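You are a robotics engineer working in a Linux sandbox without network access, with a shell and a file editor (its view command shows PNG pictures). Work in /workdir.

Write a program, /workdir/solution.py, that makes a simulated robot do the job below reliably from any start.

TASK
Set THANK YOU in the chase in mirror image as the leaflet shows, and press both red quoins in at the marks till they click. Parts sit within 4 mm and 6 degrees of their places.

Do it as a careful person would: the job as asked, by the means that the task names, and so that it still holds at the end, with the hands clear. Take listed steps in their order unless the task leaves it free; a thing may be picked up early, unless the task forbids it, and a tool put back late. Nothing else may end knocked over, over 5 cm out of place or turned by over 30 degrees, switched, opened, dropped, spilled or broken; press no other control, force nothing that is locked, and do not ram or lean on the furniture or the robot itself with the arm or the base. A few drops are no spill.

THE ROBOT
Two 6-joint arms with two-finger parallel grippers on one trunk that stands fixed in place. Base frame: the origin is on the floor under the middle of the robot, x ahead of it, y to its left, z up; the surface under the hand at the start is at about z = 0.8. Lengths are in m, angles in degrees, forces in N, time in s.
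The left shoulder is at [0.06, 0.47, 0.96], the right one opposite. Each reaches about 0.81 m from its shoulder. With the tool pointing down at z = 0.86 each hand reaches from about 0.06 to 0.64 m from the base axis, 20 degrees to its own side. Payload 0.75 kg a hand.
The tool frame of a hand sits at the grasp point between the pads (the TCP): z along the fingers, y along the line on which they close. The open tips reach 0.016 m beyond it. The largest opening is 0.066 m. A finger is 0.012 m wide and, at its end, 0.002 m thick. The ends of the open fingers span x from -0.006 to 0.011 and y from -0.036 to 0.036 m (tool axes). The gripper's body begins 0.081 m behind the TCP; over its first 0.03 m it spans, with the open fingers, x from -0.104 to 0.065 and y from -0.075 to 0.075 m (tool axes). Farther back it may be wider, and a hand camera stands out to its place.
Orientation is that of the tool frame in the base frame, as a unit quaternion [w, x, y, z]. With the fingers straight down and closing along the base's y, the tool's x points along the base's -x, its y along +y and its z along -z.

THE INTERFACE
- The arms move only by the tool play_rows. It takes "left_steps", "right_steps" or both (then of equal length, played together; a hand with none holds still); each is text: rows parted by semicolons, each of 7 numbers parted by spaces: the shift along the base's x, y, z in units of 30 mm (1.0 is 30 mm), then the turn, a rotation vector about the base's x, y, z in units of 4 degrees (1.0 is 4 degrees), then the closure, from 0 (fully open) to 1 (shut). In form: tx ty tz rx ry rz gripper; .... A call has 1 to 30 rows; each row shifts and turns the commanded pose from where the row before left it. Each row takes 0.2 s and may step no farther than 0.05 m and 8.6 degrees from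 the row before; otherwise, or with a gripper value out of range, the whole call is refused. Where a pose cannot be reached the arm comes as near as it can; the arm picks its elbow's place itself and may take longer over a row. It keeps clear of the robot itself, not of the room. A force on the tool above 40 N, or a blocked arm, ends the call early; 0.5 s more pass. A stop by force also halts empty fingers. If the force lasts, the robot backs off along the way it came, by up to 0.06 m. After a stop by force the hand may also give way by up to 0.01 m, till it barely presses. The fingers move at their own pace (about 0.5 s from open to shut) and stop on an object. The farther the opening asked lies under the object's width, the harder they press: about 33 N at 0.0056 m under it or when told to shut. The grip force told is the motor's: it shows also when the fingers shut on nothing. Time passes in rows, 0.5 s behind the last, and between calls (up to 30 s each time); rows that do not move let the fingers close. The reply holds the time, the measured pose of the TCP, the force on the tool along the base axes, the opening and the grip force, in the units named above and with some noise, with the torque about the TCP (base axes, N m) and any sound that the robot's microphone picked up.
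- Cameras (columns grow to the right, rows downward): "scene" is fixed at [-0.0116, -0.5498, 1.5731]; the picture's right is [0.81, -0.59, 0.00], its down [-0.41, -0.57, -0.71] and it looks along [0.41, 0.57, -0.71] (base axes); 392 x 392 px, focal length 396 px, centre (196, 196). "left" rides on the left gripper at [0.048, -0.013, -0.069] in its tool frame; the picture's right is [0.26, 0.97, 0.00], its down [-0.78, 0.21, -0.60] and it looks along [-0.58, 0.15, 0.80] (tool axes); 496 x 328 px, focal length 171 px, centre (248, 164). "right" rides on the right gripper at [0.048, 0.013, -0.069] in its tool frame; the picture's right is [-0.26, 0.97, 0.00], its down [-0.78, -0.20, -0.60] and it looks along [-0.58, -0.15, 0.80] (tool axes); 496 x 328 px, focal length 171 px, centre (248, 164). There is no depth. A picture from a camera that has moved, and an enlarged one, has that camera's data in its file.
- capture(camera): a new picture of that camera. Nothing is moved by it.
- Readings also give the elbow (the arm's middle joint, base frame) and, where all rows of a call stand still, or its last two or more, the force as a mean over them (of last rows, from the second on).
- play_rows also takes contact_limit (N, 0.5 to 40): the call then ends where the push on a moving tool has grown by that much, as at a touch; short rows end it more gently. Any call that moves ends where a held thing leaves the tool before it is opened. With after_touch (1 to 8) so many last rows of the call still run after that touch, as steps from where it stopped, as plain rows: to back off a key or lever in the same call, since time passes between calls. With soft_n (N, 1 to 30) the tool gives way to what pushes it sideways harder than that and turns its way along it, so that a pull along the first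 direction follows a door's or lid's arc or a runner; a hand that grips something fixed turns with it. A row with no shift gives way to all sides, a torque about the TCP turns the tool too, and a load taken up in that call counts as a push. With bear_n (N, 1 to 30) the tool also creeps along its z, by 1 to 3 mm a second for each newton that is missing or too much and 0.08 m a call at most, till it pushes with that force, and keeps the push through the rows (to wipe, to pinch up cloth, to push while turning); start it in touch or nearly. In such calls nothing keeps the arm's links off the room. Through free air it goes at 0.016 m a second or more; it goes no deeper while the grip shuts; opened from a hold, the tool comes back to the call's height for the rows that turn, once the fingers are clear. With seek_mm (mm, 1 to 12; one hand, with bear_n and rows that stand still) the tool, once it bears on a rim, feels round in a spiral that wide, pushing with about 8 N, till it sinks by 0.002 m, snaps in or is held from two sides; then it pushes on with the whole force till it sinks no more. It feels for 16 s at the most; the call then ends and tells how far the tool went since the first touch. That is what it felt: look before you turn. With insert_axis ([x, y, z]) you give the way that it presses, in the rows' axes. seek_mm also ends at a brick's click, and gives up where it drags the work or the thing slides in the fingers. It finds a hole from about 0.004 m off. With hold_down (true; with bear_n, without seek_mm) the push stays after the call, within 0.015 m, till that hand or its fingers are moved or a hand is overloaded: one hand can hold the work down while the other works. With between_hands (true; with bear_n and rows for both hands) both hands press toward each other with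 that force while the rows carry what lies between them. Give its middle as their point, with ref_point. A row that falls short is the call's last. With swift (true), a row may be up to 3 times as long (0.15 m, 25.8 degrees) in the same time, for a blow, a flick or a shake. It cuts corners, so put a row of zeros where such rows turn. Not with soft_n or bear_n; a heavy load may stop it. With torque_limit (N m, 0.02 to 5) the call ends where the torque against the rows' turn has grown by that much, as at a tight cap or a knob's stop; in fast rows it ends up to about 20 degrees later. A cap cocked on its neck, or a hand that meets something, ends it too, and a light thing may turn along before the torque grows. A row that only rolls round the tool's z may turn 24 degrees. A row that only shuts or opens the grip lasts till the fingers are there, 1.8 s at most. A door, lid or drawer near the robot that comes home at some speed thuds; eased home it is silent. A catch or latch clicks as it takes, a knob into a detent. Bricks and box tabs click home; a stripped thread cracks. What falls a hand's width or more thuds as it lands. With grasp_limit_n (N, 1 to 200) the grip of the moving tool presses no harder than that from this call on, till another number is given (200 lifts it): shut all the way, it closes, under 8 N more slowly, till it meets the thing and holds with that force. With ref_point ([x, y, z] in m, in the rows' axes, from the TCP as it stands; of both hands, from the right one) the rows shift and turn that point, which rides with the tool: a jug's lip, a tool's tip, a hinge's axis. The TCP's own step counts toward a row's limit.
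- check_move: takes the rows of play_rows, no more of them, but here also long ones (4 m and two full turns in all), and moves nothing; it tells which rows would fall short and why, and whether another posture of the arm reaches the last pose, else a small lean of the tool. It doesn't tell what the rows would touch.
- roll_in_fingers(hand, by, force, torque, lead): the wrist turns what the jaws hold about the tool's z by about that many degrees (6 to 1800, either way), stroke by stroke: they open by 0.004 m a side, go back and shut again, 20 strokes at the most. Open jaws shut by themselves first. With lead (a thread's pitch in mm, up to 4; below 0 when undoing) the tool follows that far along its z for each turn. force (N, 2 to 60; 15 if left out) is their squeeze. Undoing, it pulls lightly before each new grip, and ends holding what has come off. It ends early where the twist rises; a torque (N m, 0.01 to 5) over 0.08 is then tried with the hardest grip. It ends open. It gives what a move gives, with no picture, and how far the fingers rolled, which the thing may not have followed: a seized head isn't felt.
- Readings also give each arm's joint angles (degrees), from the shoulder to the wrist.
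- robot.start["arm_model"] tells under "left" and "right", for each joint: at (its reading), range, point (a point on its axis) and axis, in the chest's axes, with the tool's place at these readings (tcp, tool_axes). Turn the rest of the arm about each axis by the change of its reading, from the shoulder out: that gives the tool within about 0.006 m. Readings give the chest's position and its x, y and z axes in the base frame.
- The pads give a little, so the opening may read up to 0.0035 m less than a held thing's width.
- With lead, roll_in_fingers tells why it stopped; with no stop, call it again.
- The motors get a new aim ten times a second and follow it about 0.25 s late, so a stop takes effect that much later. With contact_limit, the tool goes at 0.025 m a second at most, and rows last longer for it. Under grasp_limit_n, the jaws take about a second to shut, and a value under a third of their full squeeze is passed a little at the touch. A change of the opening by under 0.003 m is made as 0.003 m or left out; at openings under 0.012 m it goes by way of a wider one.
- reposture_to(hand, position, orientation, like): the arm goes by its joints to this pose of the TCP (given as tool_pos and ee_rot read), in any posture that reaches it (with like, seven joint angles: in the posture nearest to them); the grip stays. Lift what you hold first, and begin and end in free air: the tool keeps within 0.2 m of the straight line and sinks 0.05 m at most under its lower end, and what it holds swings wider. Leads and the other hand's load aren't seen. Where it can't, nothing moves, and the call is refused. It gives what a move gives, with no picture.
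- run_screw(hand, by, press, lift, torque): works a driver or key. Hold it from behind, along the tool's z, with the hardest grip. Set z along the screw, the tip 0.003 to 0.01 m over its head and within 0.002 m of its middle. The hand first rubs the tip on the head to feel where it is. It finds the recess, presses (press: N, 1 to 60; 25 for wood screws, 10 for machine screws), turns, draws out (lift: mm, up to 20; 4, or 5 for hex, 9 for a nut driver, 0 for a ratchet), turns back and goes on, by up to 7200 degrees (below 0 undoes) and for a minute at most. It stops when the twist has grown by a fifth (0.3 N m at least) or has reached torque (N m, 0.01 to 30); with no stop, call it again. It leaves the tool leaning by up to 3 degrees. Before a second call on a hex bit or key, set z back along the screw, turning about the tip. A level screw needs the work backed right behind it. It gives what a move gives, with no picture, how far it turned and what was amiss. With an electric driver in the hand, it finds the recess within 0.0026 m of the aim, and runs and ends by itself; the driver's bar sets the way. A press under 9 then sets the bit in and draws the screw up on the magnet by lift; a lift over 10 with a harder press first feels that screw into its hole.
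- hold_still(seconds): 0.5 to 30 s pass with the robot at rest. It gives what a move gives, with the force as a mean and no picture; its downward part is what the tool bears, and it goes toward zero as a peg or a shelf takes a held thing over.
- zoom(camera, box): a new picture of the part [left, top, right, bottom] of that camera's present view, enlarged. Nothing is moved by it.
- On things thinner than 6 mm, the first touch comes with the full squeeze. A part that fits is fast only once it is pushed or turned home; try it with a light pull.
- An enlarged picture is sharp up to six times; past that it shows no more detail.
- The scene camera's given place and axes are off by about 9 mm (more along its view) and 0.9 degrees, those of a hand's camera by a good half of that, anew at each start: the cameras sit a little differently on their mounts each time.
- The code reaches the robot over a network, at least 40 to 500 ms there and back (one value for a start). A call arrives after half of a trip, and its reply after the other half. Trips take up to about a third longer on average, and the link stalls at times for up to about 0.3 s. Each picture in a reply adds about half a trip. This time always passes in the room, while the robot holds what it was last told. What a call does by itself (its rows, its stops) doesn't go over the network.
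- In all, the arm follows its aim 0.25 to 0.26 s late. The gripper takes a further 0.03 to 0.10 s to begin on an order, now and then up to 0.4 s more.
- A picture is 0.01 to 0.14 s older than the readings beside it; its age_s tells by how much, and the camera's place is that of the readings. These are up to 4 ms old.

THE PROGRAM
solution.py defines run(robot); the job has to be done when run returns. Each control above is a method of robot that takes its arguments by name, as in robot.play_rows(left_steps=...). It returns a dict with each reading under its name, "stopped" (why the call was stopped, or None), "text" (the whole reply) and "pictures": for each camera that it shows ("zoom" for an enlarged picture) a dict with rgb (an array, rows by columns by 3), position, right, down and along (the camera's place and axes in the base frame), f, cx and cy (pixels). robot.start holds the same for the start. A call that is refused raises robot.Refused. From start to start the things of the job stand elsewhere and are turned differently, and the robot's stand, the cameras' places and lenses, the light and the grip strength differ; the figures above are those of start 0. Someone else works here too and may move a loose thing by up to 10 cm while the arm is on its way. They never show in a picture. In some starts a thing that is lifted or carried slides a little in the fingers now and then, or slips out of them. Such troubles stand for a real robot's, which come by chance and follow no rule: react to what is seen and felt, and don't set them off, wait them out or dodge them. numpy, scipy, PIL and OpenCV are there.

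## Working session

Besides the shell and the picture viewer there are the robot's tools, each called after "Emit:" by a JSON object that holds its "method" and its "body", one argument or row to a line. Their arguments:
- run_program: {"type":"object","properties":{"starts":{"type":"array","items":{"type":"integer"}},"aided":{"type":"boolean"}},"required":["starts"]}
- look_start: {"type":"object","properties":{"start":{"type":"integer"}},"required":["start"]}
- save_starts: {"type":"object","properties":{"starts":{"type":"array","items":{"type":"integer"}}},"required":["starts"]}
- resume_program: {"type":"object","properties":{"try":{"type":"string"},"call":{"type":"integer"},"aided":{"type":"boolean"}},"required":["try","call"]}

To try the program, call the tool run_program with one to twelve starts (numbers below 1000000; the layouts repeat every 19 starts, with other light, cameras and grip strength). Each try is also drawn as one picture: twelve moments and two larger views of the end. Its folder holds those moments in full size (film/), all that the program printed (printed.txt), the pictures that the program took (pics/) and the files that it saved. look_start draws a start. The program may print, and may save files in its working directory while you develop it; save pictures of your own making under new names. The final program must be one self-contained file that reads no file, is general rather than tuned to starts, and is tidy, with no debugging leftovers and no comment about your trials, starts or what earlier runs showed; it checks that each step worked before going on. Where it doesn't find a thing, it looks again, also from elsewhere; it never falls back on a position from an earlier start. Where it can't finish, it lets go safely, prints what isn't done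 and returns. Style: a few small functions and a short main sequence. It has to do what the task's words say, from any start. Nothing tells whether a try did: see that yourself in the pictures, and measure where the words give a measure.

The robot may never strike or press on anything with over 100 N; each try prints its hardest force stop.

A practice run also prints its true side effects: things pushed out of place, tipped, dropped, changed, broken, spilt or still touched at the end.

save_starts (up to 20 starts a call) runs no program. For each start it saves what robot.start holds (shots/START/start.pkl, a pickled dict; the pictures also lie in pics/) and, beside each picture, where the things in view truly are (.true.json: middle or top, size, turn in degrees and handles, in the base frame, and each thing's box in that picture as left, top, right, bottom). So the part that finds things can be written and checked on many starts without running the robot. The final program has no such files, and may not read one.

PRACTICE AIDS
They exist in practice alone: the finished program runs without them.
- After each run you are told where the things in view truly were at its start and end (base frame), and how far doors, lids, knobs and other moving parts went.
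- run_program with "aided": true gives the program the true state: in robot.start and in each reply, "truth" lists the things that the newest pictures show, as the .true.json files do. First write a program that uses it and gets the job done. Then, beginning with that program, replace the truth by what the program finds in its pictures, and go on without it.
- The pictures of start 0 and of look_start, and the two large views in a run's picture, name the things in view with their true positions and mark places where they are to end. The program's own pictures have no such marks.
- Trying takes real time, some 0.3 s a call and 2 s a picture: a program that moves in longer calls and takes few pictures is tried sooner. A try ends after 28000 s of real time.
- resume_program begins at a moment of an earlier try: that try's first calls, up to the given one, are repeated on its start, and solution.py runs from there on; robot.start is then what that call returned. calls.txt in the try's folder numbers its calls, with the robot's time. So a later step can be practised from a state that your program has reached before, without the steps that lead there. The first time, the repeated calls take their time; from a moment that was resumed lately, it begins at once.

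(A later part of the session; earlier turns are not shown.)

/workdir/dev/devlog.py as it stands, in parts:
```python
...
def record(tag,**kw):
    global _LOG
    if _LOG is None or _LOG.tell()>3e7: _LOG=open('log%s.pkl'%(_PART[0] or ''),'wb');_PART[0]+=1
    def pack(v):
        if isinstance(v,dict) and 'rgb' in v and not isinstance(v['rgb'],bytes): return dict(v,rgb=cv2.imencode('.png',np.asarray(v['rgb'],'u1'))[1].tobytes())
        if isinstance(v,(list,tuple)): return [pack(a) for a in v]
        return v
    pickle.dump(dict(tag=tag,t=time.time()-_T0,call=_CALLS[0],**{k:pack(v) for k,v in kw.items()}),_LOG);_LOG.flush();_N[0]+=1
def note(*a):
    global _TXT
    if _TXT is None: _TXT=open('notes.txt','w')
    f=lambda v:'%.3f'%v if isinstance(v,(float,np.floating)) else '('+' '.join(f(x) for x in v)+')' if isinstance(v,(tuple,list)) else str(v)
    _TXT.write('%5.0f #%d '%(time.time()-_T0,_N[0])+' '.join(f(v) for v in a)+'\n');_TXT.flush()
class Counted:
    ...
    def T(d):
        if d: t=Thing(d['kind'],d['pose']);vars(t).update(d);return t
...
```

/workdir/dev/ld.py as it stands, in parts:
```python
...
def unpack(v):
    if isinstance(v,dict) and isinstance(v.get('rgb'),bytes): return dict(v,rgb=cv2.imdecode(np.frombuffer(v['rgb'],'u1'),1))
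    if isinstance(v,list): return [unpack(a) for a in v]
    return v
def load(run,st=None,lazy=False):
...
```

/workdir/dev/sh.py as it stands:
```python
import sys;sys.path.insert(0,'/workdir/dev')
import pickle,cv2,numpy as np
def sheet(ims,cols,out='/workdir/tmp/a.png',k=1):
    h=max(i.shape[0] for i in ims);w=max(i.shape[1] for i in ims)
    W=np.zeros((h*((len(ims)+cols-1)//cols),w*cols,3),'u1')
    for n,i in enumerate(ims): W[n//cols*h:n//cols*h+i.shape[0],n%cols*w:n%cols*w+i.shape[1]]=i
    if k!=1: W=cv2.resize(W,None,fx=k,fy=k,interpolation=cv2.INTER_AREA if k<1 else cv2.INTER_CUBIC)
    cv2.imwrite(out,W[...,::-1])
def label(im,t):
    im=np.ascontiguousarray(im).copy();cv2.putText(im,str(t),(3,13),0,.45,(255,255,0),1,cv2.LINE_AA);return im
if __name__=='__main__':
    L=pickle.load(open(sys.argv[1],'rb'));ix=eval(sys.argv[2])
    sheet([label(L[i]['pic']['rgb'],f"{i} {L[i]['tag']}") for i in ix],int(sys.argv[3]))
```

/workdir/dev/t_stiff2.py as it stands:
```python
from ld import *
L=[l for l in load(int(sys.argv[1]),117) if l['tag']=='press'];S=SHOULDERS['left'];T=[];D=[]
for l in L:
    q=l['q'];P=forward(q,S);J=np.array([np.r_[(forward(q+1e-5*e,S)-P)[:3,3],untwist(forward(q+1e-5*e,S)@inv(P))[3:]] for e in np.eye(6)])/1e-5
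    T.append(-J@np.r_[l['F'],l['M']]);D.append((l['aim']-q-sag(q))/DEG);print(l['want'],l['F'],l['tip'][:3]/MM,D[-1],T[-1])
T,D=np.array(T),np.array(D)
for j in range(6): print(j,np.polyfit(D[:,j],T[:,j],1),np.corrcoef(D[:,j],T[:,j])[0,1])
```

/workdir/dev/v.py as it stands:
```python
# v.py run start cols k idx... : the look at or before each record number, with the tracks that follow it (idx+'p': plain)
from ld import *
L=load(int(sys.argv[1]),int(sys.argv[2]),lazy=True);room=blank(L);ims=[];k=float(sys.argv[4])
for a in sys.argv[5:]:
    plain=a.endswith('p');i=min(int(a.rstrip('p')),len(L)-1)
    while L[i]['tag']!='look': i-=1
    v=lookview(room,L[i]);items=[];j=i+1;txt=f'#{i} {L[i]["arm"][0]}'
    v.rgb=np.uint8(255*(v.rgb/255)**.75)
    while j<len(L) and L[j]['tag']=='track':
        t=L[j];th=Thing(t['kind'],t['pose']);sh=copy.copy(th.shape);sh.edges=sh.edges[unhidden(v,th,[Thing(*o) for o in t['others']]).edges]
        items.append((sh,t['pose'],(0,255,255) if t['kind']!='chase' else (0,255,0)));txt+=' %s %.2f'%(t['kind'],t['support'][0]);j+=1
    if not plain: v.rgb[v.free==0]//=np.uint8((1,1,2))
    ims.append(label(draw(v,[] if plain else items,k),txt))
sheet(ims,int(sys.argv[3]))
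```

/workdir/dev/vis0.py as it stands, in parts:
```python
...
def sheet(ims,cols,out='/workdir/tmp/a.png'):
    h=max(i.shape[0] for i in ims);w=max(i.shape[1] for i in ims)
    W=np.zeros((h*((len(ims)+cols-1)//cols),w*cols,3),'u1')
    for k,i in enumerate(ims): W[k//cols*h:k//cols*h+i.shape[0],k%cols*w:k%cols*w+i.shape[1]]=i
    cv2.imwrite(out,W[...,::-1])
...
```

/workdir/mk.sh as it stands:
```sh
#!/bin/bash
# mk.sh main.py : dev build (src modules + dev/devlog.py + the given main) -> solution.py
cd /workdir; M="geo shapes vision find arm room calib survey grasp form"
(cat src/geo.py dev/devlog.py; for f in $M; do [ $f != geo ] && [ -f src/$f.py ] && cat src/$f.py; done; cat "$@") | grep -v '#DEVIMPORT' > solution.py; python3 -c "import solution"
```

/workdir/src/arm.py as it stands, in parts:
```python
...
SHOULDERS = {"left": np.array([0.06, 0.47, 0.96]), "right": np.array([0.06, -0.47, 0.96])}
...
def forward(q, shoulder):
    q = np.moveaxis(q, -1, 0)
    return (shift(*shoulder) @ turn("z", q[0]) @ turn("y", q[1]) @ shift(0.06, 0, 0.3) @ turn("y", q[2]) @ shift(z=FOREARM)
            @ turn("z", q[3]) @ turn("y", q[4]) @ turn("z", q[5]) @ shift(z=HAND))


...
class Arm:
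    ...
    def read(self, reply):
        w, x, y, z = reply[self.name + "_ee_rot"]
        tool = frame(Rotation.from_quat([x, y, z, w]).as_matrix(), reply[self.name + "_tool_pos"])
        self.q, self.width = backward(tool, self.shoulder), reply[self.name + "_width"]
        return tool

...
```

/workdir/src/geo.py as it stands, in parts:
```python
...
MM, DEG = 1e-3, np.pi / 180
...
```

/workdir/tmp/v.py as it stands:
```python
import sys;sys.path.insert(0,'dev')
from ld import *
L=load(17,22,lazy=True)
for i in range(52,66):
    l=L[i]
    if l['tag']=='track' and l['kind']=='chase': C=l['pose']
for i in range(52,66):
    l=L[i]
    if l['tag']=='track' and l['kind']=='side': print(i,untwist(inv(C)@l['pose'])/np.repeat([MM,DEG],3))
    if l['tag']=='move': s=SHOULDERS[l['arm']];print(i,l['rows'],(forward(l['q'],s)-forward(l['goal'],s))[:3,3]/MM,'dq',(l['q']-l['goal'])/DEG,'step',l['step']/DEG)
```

```bash
cd /workdir && python3 dev/t_stiff2.py 26 | cut -c1-170; grep -v move runs/026_start117/notes.txt | head
```

```text
[0, 0, -6] [2.6, -2.5, 3.5] [-0.10  0.30 -0.10] [-0.01  0.67  0.29 -0.06  0.11 -0.01] [-0.27  2.50  2.33 -0.03  0.93  0.04]
[0, 0, -12] [4.1, -3.7, 8.2] [-0.10  0.30 -0.10] [-0.01  1.30  0.70 -0.12  0.15 -0.01] [-0.41  4.89  3.93 -0.21  1.01 -0.03]
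[0, 0, -18] [5.7, -5.5, 12.8] [-0.11  0.37 -0.10] [-0.05  1.99  0.99 -0.09  0.32 -0.09] [-0.49  7.59  5.98 -0.27  1.51 -0.01]
[3, 0, -18] [0.3, -8.0, 13.8] [ 1.18  1.26 -0.15] [ 1.96  1.91  0.83  0.92 -0.28  0.10] [ 2.48  7.71  5.59  1.01  1.03  0.01]
[0, 3, -18] [4.2, -9.4, 13.2] [ 1.13  4.16 -0.37] [ 1.51  2.17  0.87  0.30  0.89 -0.03] [ 1.39  8.43  7.12  0.54  2.28  0.02]
[-3, 0, -18] [3.9, 3.4, 11.8] [-2.91  3.32 -0.18] [-2.14  2.16  0.89 -1.27  0.16  0.18] [-2.62  6.41  3.53 -1.16  0.34 -0.04]
[0, -3, -18] [3.6, 1.8, 14.6] [-3.27 -0.04 -0.34] [-1.56  2.10  0.39 -0.79 -0.40  0.50] [-2.06  7.40  4.05 -0.75 -0.04  0.03]
[0, 0, -24] [3.8, -3.5, 18.3] [-3.36  0.23 -0.51] [ 0.21  2.76  1.01 -0.08  0.34  0.48] [-0.45 10.11  6.66 -0.09  1.03  0.05]
[0, 0, -12] [-0.5, -0.7, 8.1] [-3.40  0.20 -0.42] [ 0.18  1.47  0.31  0.13  0.10 -0.14] [ 0.45  4.19  2.28  0.08  0.04 -0.02]
[0, 0, -6] [3.0, -5.0, 2.7] [-0.19  0.25 -0.03] [ 0.04  0.65  0.49 -0.74  1.05  1.10] [ 0.44  2.50  3.41 -0.01  1.60 -0.01]
[0, 0, -12] [1.1, -3.6, 10.1] [-1.15  1.85 -0.15] [ 0.06  1.44  1.03 -0.90  1.35  0.76] [ 0.80  5.98  4.97 -0.10  2.13 -0.10]
[0, 0, -18] [5.3, -7.0, 14.9] [-2.96  3.87 -0.51] [ 0.02  2.29  1.46  0.37  1.62 -0.37] [ 0.20  9.09  8.50 -0.09  3.49 -0.05]
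[3, 0, -18] [0.8, -6.4, 17.2] [-2.92  4.10 -0.60] [ 1.74  2.24  1.23 -1.11  1.22  1.20] [ 1.65  9.37  7.56  0.20  2.85  0.14]
[0, 3, -18] [2.1, -10.2, 17.3] [-3.02  5.41 -0.28] [ 1.18  2.52  1.66  1.58  1.83 -1.73] [ 2.50 10.31  9.41  0.07  3.86 -0.06]
[-3, 0, -18] [8.1, -5.2, 17.4] [-3.17  5.34 -0.16] [-1.63  2.53  1.53 -0.46  1.70  0.18] [-1.60 10.16  9.21 -0.10  3.54  0.07]
[0, -3, -18] [2.5, 2.0, 17.7] [-3.14  5.26 -0.26] [-1.25  2.38  1.14 -1.51  0.59  1.41] [-1.71  8.96  5.72 -0.09  1.92  0.08]
[0, 0, -24] [4.1, -5.3, 21.5] [-3.34  5.63 -0.30] [ 0.13  3.10  1.96 -2.07  2.07  2.13] [ 0.06 12.27  9.98 -0.03  4.01  0.06]
[0, 0, -12] [-2.0, 0.1, 14.5] [-3.19  5.42 -0.26] [-0.06  1.85  0.85  0.54  0.11 -0.58] [ 0.77  6.89  3.91 -0.05  1.19 -0.07]
[0, 0, -6] [4.3, -4.4, 5.8] [-0.84  0.40 -0.37] [-0.44  0.79  0.58 -1.12  0.03 -0.15] [-0.36  3.64  3.52 -1.20  0.75 -0.09]
[0, 0, -12] [6.9, -7.0, 11.9] [-2.62  1.20 -0.17] [-0.86  1.80  0.87 -2.17  0.16  0.48] [-0.60  7.19  6.44 -1.96  1.33 -0.10]
[0, 0, -18] [7.7, -3.5, 19.7] [-4.43  1.96 -0.54] [-1.50  2.75  1.36 -2.39  0.24  0.06] [-2.06 10.78  7.75 -2.55  0.80 -0.07]
[3, 0, -18] [1.3, -6.3, 20.6] [-4.30  1.89 -0.58] [ 0.47  2.61  1.07 -1.20  0.09  0.45] [ 1.25 11.11  7.74 -1.43  1.04  0.10]
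[0, 3, -18] [6.3, -6.6, 19.3] [-5.21  2.83 -0.51] [-0.05  2.89  1.40 -2.56  1.06  0.59] [-0.20 11.39  8.88 -2.36  1.98 -0.11]
[-3, 0, -18] [8.3, 4.4, 23.6] [-6.83  2.91 -0.43] [-3.30  3.04  1.40 -3.48  0.14  0.52] [-4.54 12.25  7.00 -3.26 -0.20 -0.13]
[0, -3, -18] [2.2, 7.8, 25.1] [-6.87  2.51 -0.39] [-2.89  2.85  1.13 -1.41 -1.04  0.30] [-3.52 11.79  4.96 -2.18 -1.56  0.09]
[0, 0, -24] [6.1, 2.6, 31.4] [-6.87  2.78 -0.63] [-1.90  3.61  1.87 -3.18 -0.06  0.10] [-3.25 15.91  9.01 -3.40 -0.27 -0.15]
[0, 0, -12] [-0.4, 4.5, 17.4] [-6.89  2.21 -0.64] [-0.78  1.98  0.81 -0.82 -0.39  0.36] [-1.22  8.39  3.60 -1.28 -0.76  0.04]
[0, 0, -6] [0.6, -0.6, 7.1] [-0.26  0.21 -0.09] [ 0.45  0.78  0.60  1.20  0.13  0.08] [-0.02  3.63  2.22  0.75 -0.01  0.05]
[0, 0, -12] [0.1, -4.3, 14.5] [-0.62  1.30 -0.33] [ 0.96  1.63  1.13  1.97  0.26 -0.11] [ 1.38  7.66  5.02  1.85  0.16  0.09]
[0, 0, -18] [4.0, -10.3, 20.8] [-1.24  2.33 -0.40] [ 1.60  2.54  1.66  2.37  0.40  0.24] [  1.80  11.74   9.17   2.86   1.40   0.14]
[3, 0, -18] [-5.7, -5.6, 22.7] [-1.11  2.38 -0.54] [ 3.33  2.51  1.45  2.58 -0.41  0.10] [ 4.06 11.28  6.11  2.88 -0.72  0.14]
[0, 3, -18] [3.9, -13.4, 22.9] [-0.46  5.18 -0.40] [ 3.12  2.89  1.74  2.87  0.76  0.24] [  2.79  13.21  10.64   3.38   1.91   0.16]
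[-3, 0, -18] [4.0, -4.7, 19.8] [-0.49  6.18 -0.70] [-0.26  2.73  1.79  1.02  0.92  0.06] [-0.05 11.10  8.00  1.66  1.49 -0.09]
[0, -3, -18] [-2.6, 5.7, 23.2] [-0.05  5.88 -0.65] [-0.39  2.41  1.40  0.78 -0.53  0.01] [-0.82 10.89  4.54  0.90 -0.86 -0.05]
[0, 0, -24] [0.4, -6.7, 32.4] [-0.32  6.06 -1.05] [ 1.76  3.30  2.23  3.11  0.04  0.41] [  1.98  16.89  10.71   3.33   0.66   0.19]
[0, 0, -12] [0.6, -0.8, 17.7] [-0.04  5.74 -0.42] [ 0.86  1.85  1.13  0.46 -0.26  0.49] [ 0.25  8.81  5.08  1.24 -0.12 -0.08]
0 [ 1.21 -0.07] 0.9655986008480932
1 [ 4.42 -0.68] 0.9570371771612115
2 [ 4.55  1.02] 0.8830829989954903
3 [ 0.94  0.14] 0.9267233093596563
4 [ 1.77  0.39] 0.9377808776953707
5 [ 0.04 -0.00] 0.25228593419956197grep: runs/026_start117/notes.txt: No such file or directory
```

```bash
cd /workdir && ls runs/018_start115 runs/018_start115/pics | head -12; ls runs/018_start115/pics | wc -l; sed -n 366,387p runs/018_start115/notes.txt | cut -c1-170; sed -n 75,129p src/shapes.py | grep -n -A22 "def pattern" | head -50
```

```text
runs/018_start115:
calls.txt
film.png
notes.txt
printed.txt
solution.py
0
 1762 #501 ===== spacer 15
 1762 #501 plan spacer right insert (0.253)
 1762 #501 travel left [0. 0. 0. 0. 0.]
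 1766 #502 travel right [0. 0. 0. 0. 0.]
 1770 #505 track spacer [-0.5  0.  -0.1  0.   0.  -0. ] 0.621 gain [7.] 
 1775 #507 clasp spacer 10.400 [ 1.1 -0.   0.4  0.1  0.  -0.1]
 1779 #510 track spacer [ 0.  -0.2  0.1 -0.  -0.5  0.1] 0.581 gain [  1. -15.  -7. -11. -19.] 
 1779 #511 plan spacer right insert (0.184)
 1779 #511 travel right [15.5071  1.6716  0.      0.      0.    ]
 1787 #514 track spacer [ 0.4  0.1 -0.  -0.2 -0.8  0.1] 0.616 gain [  1. -17.  -9.  -8.  -7.] 
 1788 #515 track chase [-0.7  0.6  0.1 -0.   0.   0.1] 0.701 gain [0.] 
 1798 #519 track spacer [ 0.6  0.1  0.4 -0.2 -1.2 -0.1] 0.695 gain [  1. -24. -12.  -9. -12.] 
 1799 #520 track chase [-0.1  0.2  0.3 -0.  -0.1 -0. ] 0.704 gain [0.] 
 1799 #521 inserted spacer (0 0.029 15) rise -0.024 0.554 [ 0.2  0.6  3.2  0.1 -0.3 -0.3]
 1811 #522 slid [ 2.4  0.7 -2.7  0.  -0.1 -0.1]
 1820 #523 travel right [0. 0. 0. 0. 0.]
 1825 #526 track chase [ 0.1  0.4 -0.  -0.2  0.   0. ] 0.699 gain [1.] 
 1825 #527 travel right [0. 0. 0. 0. 0.]
 1831 #530 track chase [ 0.8  0.3 -0.1 -0.  -0.   0.1] 0.667 gain [0.] 
 1832 #531 track spacer [-1.1 -5.5  5.4 90.7  0.3  0.2] 0.672 gain [ 58.  16.  11.   6.  14.  18.  50. 101.  26.  37.   6.] JUMP8
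 1832 #532 placed spacer [-1.1 -5.5  5.4 90.7  0.3  0.2] 0.672 MISPLACED
 1832 #532 ===== border 16
26:    def pattern(self, outlines, z, colour):
27-        """Outlines drawn on the top face."""
28-        up, depth = (0, 0, 1), np.full(len(self.skin), -99.0)
29-        for outline in outlines:
30-            for a, b in zip(outline, outline[1:] + outline[:1]):
31-                self.edge((*a, z), (*b, z), up, up)
32-            inside = np.array([cv2.pointPolygonTest(np.float32(outline), tuple(p / MM), True) for p in self.skin[:, 0, :2]])
33-            depth = np.minimum(abs(depth), abs(inside)) * np.where((depth > 0) ^ (inside > 0), 1, -1)
34-        top = self.skin[:, 1, 2] > 0.5
35-        self.colour[top & (depth > 0)], self.skin[top, 0, 2] = COLOURS.index(colour), z * MM
36-        plain = ~top | (abs(depth) > 0.9)
37-        self.skin, self.colour = self.skin[plain], self.colour[plain]
38-        return self
39-
40-
41-BODY, FLOOR = 20.5, 8
42-
43-
44-def solid(length, width, height, colour, step, top=1.2):
45-    return Shape(step).box((-length / 2, -width / 2, 0), (length / 2, width / 2, height), colour, top)
46-
47-
48-def chase_shape():ls: cannot access 'runs/018_start115/pics': No such file or directory
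ls: cannot access 'runs/018_start115/pics': No such file or directory
```

```bash
cd /workdir && python3 - <<'E'
import re
N=open('runs/018_start115/notes.txt').read().split('\n')
k=[i for i,l in enumerate(N) if '#522 slid' in l][0];T=N[k:]
looks=0
for i,l in enumerate(T):
    if ' track ' in l and not (' track chase' not in l and (' track chase' in T[i+1] or ' placed ' in T[i+1])): looks+=1
C=[l.split() for l in open('runs/018_start115/calls.txt') if l[0].isdigit()]
caps=[i for i,c in enumerate(C) if c[3] in('capture','zoom')];j=caps[-looks];print(looks,len(C))
print(' | '.join(f'{c[0]} {float(c[1])-float(p[1]):.1f} {c[3][:4]}' for p,c in zip(C[j-22:j+12],C[j-21:j+12])))
E
```

```text
56 519
330 7.5 play | 331 1.0 play | 332 0.4 capt | 333 1.9 play | 334 2.9 play | 335 0.4 capt | 336 5.0 play | 337 3.1 play | 338 0.4 capt | 339 3.5 play | 340 1.4 play | 341 2.3 play | 342 0.4 capt | 343 5.7 play | 344 0.4 capt | 345 6.1 play | 346 0.4 capt | 347 5.2 play | 348 1.7 play | 349 2.9 play | 350 4.3 play | 351 0.4 capt | 352 5.9 play | 353 0.4 capt | 354 4.1 play | 355 0.4 capt | 356 3.3 play | 357 1.2 play | 358 2.3 play | 359 0.4 capt | 360 7.6 play | 361 6.9 play | 362 0.4 capt
```

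```bash
cd /workdir && cat > dev/e12.py <<'E'
def run(robot):
    r=robot.start;note(r['text'])
    def shots():
        record('leaf',picture=robot.zoom(camera='right',box=[148,40,348,200])['pictures']['zoom'])
    shots();g=1-r['right_width']/.066
    w,x,y,z=r['right_ee_rot'];Z=Rotation.from_quat([x,y,z,w]).as_matrix();note(Z)
    for k in range(5):
        r=robot.play_rows(right_steps=' '.join('%.5f'%v for v in [*(-Z[:,2]*(.008 if k==0 else .005)/.03),0,0,0,g])+';0 0 0 0 0 0 %.4f'%g);note(r['right_tool_pos'],r['right_width']);shots()
E
./mk.sh dev/e12.py
```

```text
(no output)
```

Emit:
{"method": "resume_program", "body": {
  "try": "018_start115",
  "call": 348
}}

```text
start 115: the program ran to its end; ended at 991 s after 11 calls; force stops 0; side effects: none; picture: runs/027_start115/film.png
truly, at the start (base frame, m): printing chase middle [0.507, 0.004, 0.809], turned -87.0 degrees; letter t block middle [0.587, 0.295, 0.82], turned -91.0 degrees; letter h block middle [0.511, 0.458, 0.82], turned -155.0 degrees; letter a block middle [0.421, 0.171, 0.818], turned 104.0 degrees; letter n block middle [0.537, 0.203, 0.82], turned 160.0 degrees; letter k block middle [0.431, 0.312, 0.82], turned -104.0 degrees; heart block middle [0.487, 0.199, 0.82], turned -84.0 degrees; letter y block middle [0.646, 0.182, 0.816], turned -163.0 degrees; letter o block middle [0.555, 0.141, 0.817], turned 19.0 degrees; letter u block middle [0.539, 0.368, 0.82], turned 26.0 degrees; heart block middle [0.422, 0.243, 0.818], turned 64.0 degrees; long side stick middle [0.53, -0.13, 0.817], turned 0.0 degrees; long side stick middle [0.53, -0.33, 0.817], turned 0.0 degrees; diamond border middle [0.53, -0.21, 0.82], turned 0.0 degrees; diamond border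 middle [0.463, -0.426, 0.82], turned 27.0 degrees; pale spacer stick middle [0.472, -0.182, 0.817], turned 179.0 degrees
truly, at the end (base frame, m): printing chase middle [0.51, 0.005, 0.809], turned -86.0 degrees; letter t block middle [0.551, -0.045, 0.82], turned -86.0 degrees; letter h block middle [0.549, -0.019, 0.82], turned -86.0 degrees; letter a block middle [0.548, 0.008, 0.82], turned -86.0 degrees; letter n block middle [0.546, 0.035, 0.82], turned 94.0 degrees; letter k block middle [0.544, 0.062, 0.82], turned -86.0 degrees; heart block middle [0.506, -0.049, 0.82], turned -85.0 degrees; letter y block middle [0.504, -0.023, 0.82], turned -85.0 degrees; letter o block middle [0.504, 0.006, 0.82], turned -86.0 degrees; letter u block middle [0.5, 0.033, 0.82], turned -86.0 degrees; heart block middle [0.498, 0.059, 0.82], turned -86.0 degrees; long side stick middle [0.505, 0.079, 0.817], turned -176.0 degrees; long side stick middle [0.515, -0.068, 0.817], turned -176.0 degrees; diamond border middle [0.53, -0.21, 0.82], turned 0.0 degrees; diamond border middle [0.581, 0.01, 0.82], turned -86.0 degrees; pale spacer stick middle [0.57, 0.009, 0.817], turned -86.0 degrees
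```

```bash
cd /workdir; grep -v -e left_ -e chest runs/027_start115/notes.txt | cut -c1-150; cat > dev/t_q.py <<'E'
from ld import *
L=load(int(sys.argv[1]),int(sys.argv[2]),lazy=True)
sheet([label(np.uint8(255*(unpack(l['picture'])['rgb']/255)**.7),str(i)) for i,l in enumerate(L) if l['tag']=='leaf'],3)
E
python3 dev/t_q.py 27 115
```

```text
  878 #0 time_s: 984.1
right_tool_pos: [0.4707, 0.0015, 0.8297]
right_ee_rot: [-0.009, 0.651, 0.735, 0.189]
right_wrist_force: [-1.4, 0.2, 1.2]
right_mean force: [-0.52, 0.32, 0.58]
right_ft_torque: [-0.2, 0.08, 0.02]
right_width: 0.0156
right_grip_force: 0.1
right_joint angles: [48.7, 49.4, 0.0, 59.1, 1.2, 49.7, 131.1]
right_elbow: [0.236, -0.27, 1.1099]
right joints allow a turn about the tool's z of: [40.0, -300.0]
  879 #1 [[-0.1521  0.9605  0.2329]
 [ 0.9537  0.0808  0.2896]
 [ 0.2594  0.2662 -0.9284]]
  882 #1 (0.470 -0.002 0.827) 0.016
  885 #2 (0.470 -0.004 0.831) 0.016
  887 #3 (0.470 -0.005 0.838) 0.016
  890 #4 (0.469 -0.006 0.842) 0.016
  891 #5 (0.468 -0.007 0.846) 0.016
```

View /workdir/tmp/a.png

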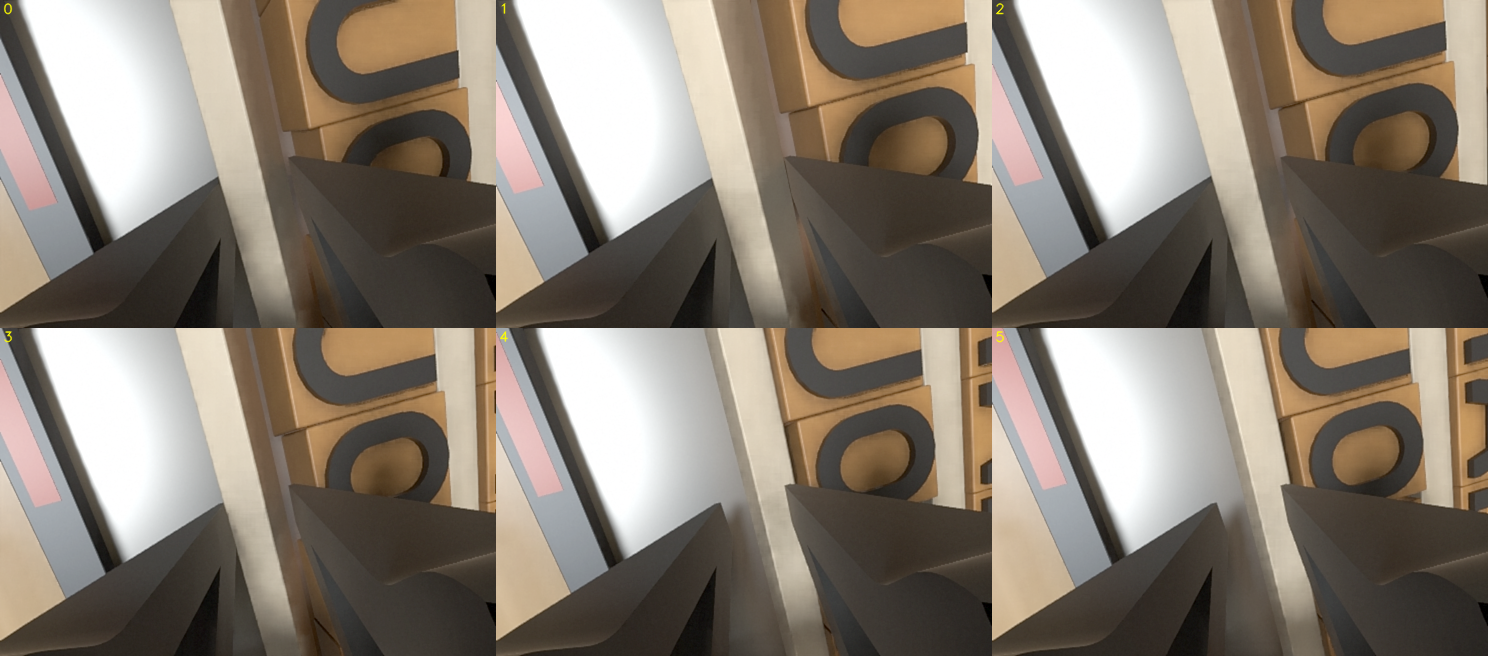

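```bash
cd /workdir && for s in 116 117 114 122; do echo "-- $s"; grep -n -B3 -e TROUBLE runs/018_start$s/notes.txt | grep -v -e "^[0-9]*-right" -e "^[0-9]*-left[_ ]" -e chest -e travel -e "^--" | cut -d' ' -f2- | cut -c1-150 | awk '!/arm was stopped/ || n++<2' | head -$([ $s = 116 ] && echo 60 || echo 14); done
```

```text
-- 116
1847 #507 track border [-0.2  0.1 -0.6 -0.   0.4  0.3] 0.432 gain [1.] 
1852 #509 clasp border 13.000 [ 0.8 -0.3  2.1  0.3  0.  -0. ]
1857 #510 TROUBLE the fingers missed the border part
1863 #513 track border [-0.6  0.1 -2.8 -0.1  1.   0.7] 0.391 gain [10.] 
1868 #515 clasp border 13.000 [-0.3 -0.2 -2.5  0.  -0.5 -0. ]
1873 #516 TROUBLE the fingers missed the border part
1880 #519 track border [-1.1  0.1 -2.5  0.2  0.8 -0. ] 0.436 gain [14.] 
1885 #521 clasp border 13.000 [0.2 0.4 0.8 0.  0.2 0. ]
1890 #522 TROUBLE the fingers missed the border part
1904 #529 track border [ 0.9  0.8 -5.2  3.7 -2.9 -1.7] 0.409 gain [4.] 
1910 #531 clasp border 13.000 [ 0.6  0.   1.  -0.2  0.1  0.1]
1914 #532 TROUBLE the fingers missed the border part
1915 #532 plan border right hand_over (3.335)
1920 #535 track border [ 0.3 -0.   3.  -0.7  1.9 -0.4] 0.267 gain [11.] 
1920 #536 TROUBLE the border part is not where it was
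2012 #576 plan blue right insert (0.354)
2018 #579 track blue [-0.7 11.2 -5.7  0.2 -2.  -7.1] 0.408 gain [30.] JUMP1
2018 #580 TROUBLE the blue part is not where it was
2143 #635 track quoin [ 0.9 -0.1 -0.5  0.2 -1.   0. ] 0.464 gain [2.] 
2147 #637 clasp quoin 52.600 [ 1.6 -0.2 -2.4 -9.9  0.1 -0. ]
2150 #638 TROUBLE the fingers missed the quoin part
in row 7 (left hand): the held thing left the tool; the commanded pose is now the measured one
2159 #644 TROUBLE the left arm was stopped
2320 #734 TROUBLE the left arm was stopped
-- 117
1826 #559 TROUBLE the left arm was stopped
1839 #566 TROUBLE the left arm was stopped
-- 114
1077 #170 track border [ 0.5  0.1 -0.4 -0.  -0.2  0.1] 0.534 gain [0.] 
1080 #172 clasp border 23.600 [ 0.4  0.6  0.4 -0.1  0.3  0.2]
1084 #173 TROUBLE the fingers missed the border part
1119 #190 track border [ -5.    3.9 -11.8  -0.2  -0.8   0.7] 0.440 gain [16.] JUMP1
1124 #192 clasp border 1.500 [  9.8 -13.9 -36.4   4.    3.2  -1.1]
1130 #193 TROUBLE the fingers missed the border part
1153 #204 TROUBLE the left arm was stopped
1173 #213 track border [ 6.9  5.8 -5.  -0.9  0.2 -0.6] 0.625 gain [14.] 
1179 #215 clasp border 1.500 [ -0.8 -23.9 -38.8   3.9   3.   -1.7]
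1184 #216 TROUBLE the fingers missed the border part
1207 #227 TROUBLE the left arm was stopped
1993 #597 track border [-0.5  0.4 -0.1 -0.  -0.2  0.1] 0.561 gain [0.] 
1996 #599 clasp border 23.600 [ 0.6  1.2  3.5 -0.1  0.1 -0.1]
1999 #600 TROUBLE the fingers missed the border part
-- 122
1189 #213 track K [ 20.  -40.6   3.2   1.2   0.6   4.5] 0.076 gain [27.] JUMP1
1189 #214 TROUBLE the K part is not where it was
```

```bash
cd /workdir && awk '$2>="#166" && $2<="#250" && length($2)==4' runs/018_start114/notes.txt | cut -c1-170 | head -64; grep -A14 "#203 stopped\|#226 stopped" runs/018_start114/notes.txt | grep -v -e "^right" -e chest -e left_[wfge] | cut -c1-200 | head -12; echo; awk '$2>="#632" && $2<="#660" && length($2)==4' runs/018_start116/notes.txt | cut -c1-170
```

```text
 1066 #166 placed side [ 0.1 -2.1  0.2  0.8  0.1 -1.1] 0.674 
 1066 #166 ===== border 2
 1068 #166 plan border right hand_over (4.287 inf 3.242)
 1068 #166 travel left [0. 0. 0. 0. 0.]
 1073 #167 travel right [0. 0. 0. 0. 0.]
 1077 #170 track border [ 0.5  0.1 -0.4 -0.  -0.2  0.1] 0.534 gain [0.] 
 1080 #172 clasp border 23.600 [ 0.4  0.6  0.4 -0.1  0.3  0.2]
 1084 #173 TROUBLE the fingers missed the border part
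 1087 #173 plan border right hand_over (3.910 inf inf)
 1087 #173 travel right [0. 0. 0. 0. 0.]
 1094 #176 track border [-0.3  0.4  0.2 -0.   0.2 -0.2] 0.487 gain [-0.] 
 1098 #178 clasp border 13.000 [-0.3  0.2  1.2  0.2  0.1  0. ]
 1102 #181 track border [-0.4 -0.3  0.2  0.3 -1.1  0.2] 0.355 gain [  4. -56. -36. -17.  -9.] 
 1103 #182 plan border right hand_over (3.373)
 1103 #182 travel right [0. 0. 0. 0. 0.]
 1111 #185 track border [-0.6 -0.2  1.2  0.  -0.6 -0.6] 0.271 gain [  4. -45. -29. -18. -12.] 
 1111 #186 travel left [0. 0. 0. 0. 0.]
 1119 #190 track border [ -5.    3.9 -11.8  -0.2  -0.8   0.7] 0.440 gain [16.] JUMP1
 1124 #192 clasp border 1.500 [  9.8 -13.9 -36.4   4.    3.2  -1.1]
 1130 #193 TROUBLE the fingers missed the border part
 1133 #193 plan border right hand_over (3.718)
 1133 #193 travel left [0. 0. 0. 0. 0.]
 1138 #194 travel right [0. 0. 0. 0. 0.]
 1142 #197 track border [-1.7 -0.1 -0.4  0.3 -0.2 -0.3] 0.320 gain [  3. -56. -39. -25. -21.] 
 1142 #198 travel left [0. 0. 0. 0. 0.]
 1150 #202 track border [ 15.4  13.4 -10.5  -0.7  -0.9  -2. ] 0.607 gain [84.] JUMP1
 1153 #203 stopped left time_s: 479.5
 1153 #204 TROUBLE the left arm was stopped
 1155 #204 plan border right hand_over (3.320)
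 1155 #204 travel left [0. 0. 0. 0. 0.]
 1162 #205 travel right [0. 0. 0. 0. 0.]
 1165 #208 track border [-0.8 -0.1  1.1  0.1 -0.8 -0.1] 0.293 gain [  4. -53. -37. -22. -16.] 
 1165 #209 travel left [0. 0. 0. 0. 0.]
 1173 #213 track border [ 6.9  5.8 -5.  -0.9  0.2 -0.6] 0.625 gain [14.] 
 1179 #215 clasp border 1.500 [ -0.8 -23.9 -38.8   3.9   3.   -1.7]
 1184 #216 TROUBLE the fingers missed the border part
 1186 #216 plan border right hand_over (3.633)
 1186 #216 travel left [0. 0. 0. 0. 0.]
 1193 #217 travel right [0. 0. 0. 0. 0.]
 1197 #220 track border [-0.6 -0.3  1.2  0.2 -0.6 -0.2] 0.278 gain [  4. -46. -34. -24. -14.] 
 1197 #221 travel left [0. 0. 0. 0. 0.]
 1204 #225 track border [ 16.1  13.7 -11.9  -0.8  -2.1  -1.6] 0.623 gain [81.] JUMP1
 1207 #226 stopped left time_s: 518.5
 1207 #227 TROUBLE the left arm was stopped
 1210 #227 plan border right hand_over (3.797)
 1210 #227 travel left [0. 0. 0. 0. 0.]
 1216 #228 travel right [0. 0. 0. 0. 0.]
 1221 #231 track border [-1.1  0.   1.  -0.1 -0.8 -0.2] 0.311 gain [  1. -54. -37. -28. -22.] 
 1221 #232 travel left [0. 0. 0. 0. 0.]
 1228 #236 track border [ 0.6 -0.4  2.  -0.1  0.1  0.5] 0.594 gain [2.] 
 1233 #238 clasp border 13.000 [-0.5  0.8  1.9 -0.1 -0.1 -0. ]
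 1239 #239 plan border left insert (1.131)
 1239 #239 travel right [0. 0. 0. 0. 0.]
 1244 #240 travel left [0. 0. 0. 0. 0.]
 1249 #243 track border [ 0.5  0.1  0.1 -0.1  0.4  0.4] 0.648 gain [  2. -69. -38. -41. -66.] 
 1249 #244 track chase [-0.5  0.  -0.1  0.3  0.2 -0.1] 0.657 gain [0.] 
 1259 #248 track border [ 0.4 -0.  -0.7 -0.1  1.2 -0.1] 0.602 gain [  1. -62. -37. -38. -67.] 
 1259 #249 track chase [ 0.4  0.2  0.5  0.6  0.1 -0.1] 0.736 gain [2.] 
 1259 #250 inserted border (0.000 0.042 0) rise 5.552 6.830 [0.6 3.3 9.2 0.3 0.5 0.2]
 1153 #203 stopped left time_s: 479.5
left_tool_pos: [0.3005, -0.0053, 1.0229]
left_joint angles: [61.7, 18.8, 0.0, 74.9, 4.3, 62.6, 149.7]
left hand out of reach, approached as far as the arm can: row 6 (row 6: the arm would meet the other arm; short by 0.009 m and 1.0 degrees)
--
 1207 #226 stopped left time_s: 518.5
left_tool_pos: [0.3847, 0.0196, 0.9992]
left_joint angles: [55.5, 25.0, 0.0, 69.5, -4.0, 63.3, 131.4]
left hand out of reach, approached as far as the arm can: row 5 (row 5: the arm would meet the other arm; short by 0.004 m and 0.0 degrees)

 2137 #632 placed blue [ 0.3 -3.5 -0.3  0.6  0.1  1.6] 0.730 
 2137 #632 ===== quoin 18
 2138 #632 plan quoin left set_down (8.324 7.701)
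 2138 #632 travel left [6.3548 0.     0.     0.     0.    ]
 2143 #635 track quoin [ 0.9 -0.1 -0.5  0.2 -1.   0. ] 0.464 gain [2.] 
 2147 #637 clasp quoin 52.600 [ 1.6 -0.2 -2.4 -9.9  0.1 -0. ]
 2150 #638 TROUBLE the fingers missed the quoin part
 2150 #638 plan quoin left set_down (8.324 7.709)
 2150 #638 travel left [0. 0. 0. 0. 0.]
 2153 #641 track quoin [-2.1 -0.2  8.6 -0.1 -1.6  0. ] 0.482 gain [12.] 
 2156 #643 clasp quoin 51.200 [ -0.7   0.5  -0.8 -10.1  -0.    0.1]
 2159 #643 stopped left time_s: 1303.2
 2159 #644 TROUBLE the left arm was stopped
 2161 #644 travel left [0. 0. 0. 0. 0.]
 2164 #646 travel left [0. 0. 0. 0. 0.]
 2167 #648 travel left [0. 0. 0. 0. 0.]
 2171 #650 travel left [0. 0. 0. 0. 0.]
 2175 #652 travel left [0. 0. 0. 0. 0.]
 2185 #654 gather missing () unsure ()
 2185 #654 gather missing () unsure ()
 2185 #654 gather missing () unsure ()
 2185 #654 gather missing () unsure ()
 2185 #654 plan quoin left set_down (8.368 inf)
 2185 #654 travel left [16.7268  6.8523  0.      0.      0.    ]
 2191 #657 track quoin [ 0.1  0.1 -0.2 -0.1  0.5  0. ] 0.598 gain [-0.] 
 2194 #659 clasp quoin 51.900 [0.3 0.2 2.  9.9 0.1 0. ]
```

```bash
cd /workdir && cat > dev/mv.py <<'E'
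# mv.py run start a b : moves between two record numbers
from ld import *
L=load(int(sys.argv[1]),int(sys.argv[2]),lazy=True)
for i in range(int(sys.argv[3]),int(sys.argv[4])):
    l=L[i]
    if l['tag']=='move':
        S=SHOULDERS[l['arm']];G,P=forward(l['goal'],S),forward(l['q'],S)
        print(i,l['arm'][0],'T'*l['touch'],'goal',G[:3,3],'z',G[:3,2],'err mm',(P-G)[:3,3]/MM,'dq',((l['q']-l['goal'])/DEG).round(1),'q',(l['goal']/DEG).round().astype(int))
E
python3 dev/mv.py 18 114 182 240 | cut -c1-210; python3 dev/v.py 18 114 3 1.03 181 185 190 202 213 236
```

```text
182 r  goal [ 0.36 -0.05  1.01] z [ 0.23  0.21 -0.95] err mm [ 0.29  0.51  0.78] dq [-0.10  0.20 -0.60  0.30  0.50 -0.30] q [ 56  20  73  -5  69 -22]
186 l  goal [ 0.38  0.07  1.08] z [ 0.11 -0.26 -0.96] err mm [ 2.37 -0.54 -3.36] dq [ 0.30  0.50 -0.10 -0.20 -0.20  0.50] q [ -50   21   59   -5   85 -128]
187 l  goal [ 0.38  0.06  1.04] z [ 0.11 -0.26 -0.96] err mm [  5.39   4.29  17.19] dq [ 0.80 -1.70 -0.20 -0.30 -0.60 -0.40] q [ -50   23   63   -5   78 -128]
191 l  goal [ 0.39  0.05  1.00] z [ 0.10 -0.27 -0.96] err mm [ 5.63 -0.57 38.59] dq [ 0.60 -2.90 -1.70 -0.50 -0.40 -0.80] q [ -49   25   68   -6   71 -126]
192 l  goal [ 0.39  0.07  1.08] z [ 0.15 -0.34 -0.93] err mm [ -5.41   0.13 -15.72] dq [-0.50  0.50  1.80  0.10 -0.10  0.10] q [ -48   19   63   -7   77 -127]
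193 l  goal [ 0.26  0.43  1.02] z [-0.03  0.02 -1.00] err mm [-4.50 -1.61 -9.97] dq [-2.00 -0.90  2.60  1.30 -2.20 -1.60] q [-13 -27 124   1  85 -16]
194 r  goal [ 0.26 -0.11  1.00] z [ 0.14  0.12 -0.98] err mm [ 1.23  1.25  1.73] dq [-0.10 -0.10 -0.20  0.00 -0.30 -0.10] q [ 63   5  96  -4  69 -24]
198 l  goal [ 0.26  0.02  1.05] z [ 0.12 -0.34 -0.93] err mm [  4.78   4.72 -12.58] dq [ 0.80  0.60  1.20 -0.30 -0.20  0.00] q [ -65   12   78   -2   69 -152]
199 l  goal [ 0.27  0.00  1.02] z [ 0.11 -0.34 -0.93] err mm [ 14.38   5.16  12.56] dq [ 1.80 -0.80 -0.80 -0.20  0.20 -0.40] q [ -65   16   80   -2   64 -152]
203 l  goal [ 0.29 -0.02  0.98] z [ 0.09 -0.35 -0.93] err mm [ 15.45  19.27  42.19] dq [ 2.30 -5.00  0.40  0.50  1.70 -1.80] q [ -64   24   75   -5   61 -148]
204 l  goal [ 0.26  0.43  1.02] z [-0.03  0.02 -1.00] err mm [-24.40 -15.01 -21.17] dq [-8.80 -3.80  6.70  2.60 -3.30 -5.70] q [-13 -27 124   1  85 -16]
205 r  goal [ 0.28 -0.09  1.01] z [ 0.06  0.13 -0.99] err mm [ 0.21  0.71 -2.47] dq [ 0.00  0.60 -0.40 -0.00  0.50  0.10] q [ 60  11  85   1  75 -21]
209 l  goal [ 0.30  0.04  1.06] z [-0.04 -0.35 -0.94] err mm [-0.72 -0.39 -4.01] dq [-0.10  0.10  0.60 -0.10 -0.50  0.10] q [ -56   16   71  -14   78 -136]
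210 l  goal [ 0.30  0.02  1.02] z [-0.04 -0.35 -0.94] err mm [ 10.70   3.44  19.78] dq [ 1.30 -1.70 -0.50 -0.30 -0.70  0.30] q [ -57   19   74  -14   72 -136]
214 l  goal [ 0.30  0.00  0.99] z [-0.06 -0.34 -0.94] err mm [ 24.26  10.89  35.31] dq [ 2.90 -3.00 -1.30 -0.20 -0.10  0.10] q [ -57   24   72  -14   70 -135]
215 l  goal [ 0.33  0.03  1.07] z [-0.00 -0.40 -0.92] err mm [-11.56  -4.98 -16.98] dq [-1.40  1.00  1.30  0.10 -0.20 -0.10] q [ -53   18   68  -15   76 -135]
216 l  goal [ 0.26  0.43  1.02] z [-0.03  0.02 -1.00] err mm [ -6.20  -2.31 -10.67] dq [-2.20 -1.60  3.20  1.20 -2.60 -2.00] q [-13 -27 124   1  85 -16]
217 r  goal [ 0.34 -0.07  0.96] z [ 0.39  0.23 -0.89] err mm [ 1.55  1.61 -0.25] dq [ 0.00  0.40 -0.60 -0.20  0.20  0.10] q [ 60  12  97 -17  48  -9]
221 l  goal [ 0.35  0.04  1.03] z [ 0.26 -0.23 -0.94] err mm [  4.35   6.74 -11.41] dq [ 0.50  0.70  0.80  0.70  0.30 -0.30] q [ -58   18   73    6   69 -134]
222 l  goal [ 0.36  0.03  1.00] z [ 0.26 -0.23 -0.94] err mm [  5.89   4.22  10.58] dq [ 0.70 -1.00 -0.20  0.10  0.10 -0.80] q [ -58   22   75    6   64 -134]
226 l  goal [ 0.38  0.00  0.96] z [ 0.23 -0.26 -0.94] err mm [  3.16  17.10  40.69] dq [ 0.80 -5.20  1.40  1.30  1.60 -2.00] q [ -56   30   68    3   62 -130]
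227 l  goal [ 0.26  0.43  1.02] z [-0.03  0.02 -1.00] err mm [-13.90 -13.71 -17.07] dq [-6.60 -1.30  4.30  1.80 -2.60 -4.30] q [-13 -27 124   1  85 -16]
228 r  goal [ 0.30  0.02  0.97] z [ 0.33  0.22 -0.92] err mm [-0.74 -0.42 -1.26] dq [ 0.10  0.10  0.10 -0.20  0.10  0.10] q [ 69  26  75 -16  61  26]
232 l  goal [ 0.37  0.12  1.03] z [-0.29 -0.38 -0.88] err mm [-1.07  1.91 -3.11] dq [ 0.20 -0.10  0.90 -0.30 -0.20  0.50] q [-37  20  73 -29  88 -84]
233 l  goal [ 0.36  0.10  1.00] z [-0.29 -0.38 -0.88] err mm [ 0.19  0.06 -2.23] dq [ 0.00  0.00  0.40 -0.10 -0.40 -0.00] q [-40  21  78 -29  81 -83]
237 l  goal [ 0.35  0.09  0.97] z [-0.29 -0.39 -0.88] err mm [-0.78 -0.08 -1.97] dq [-0.10  0.00  0.30  0.10 -0.30 -0.00] q [-42  22  81 -30  77 -83]
238 r  goal [ 0.27  0.01  1.02] z [ 0.33  0.23 -0.92] err mm [-0.80  0.12  1.21] dq [ 0.20 -0.30  0.30 -0.30 -0.30  0.30] q [ 71  20  73 -15  68  25]
239 r  goal [ 0.27 -0.42  1.02] z [-0.02  0.00 -1.00] err mm [ 1.01  0.02  3.03] dq [-0.00 -0.30 -0.40 -0.10  0.10  0.10] q [ 13 -27 124   0  84  12]
```

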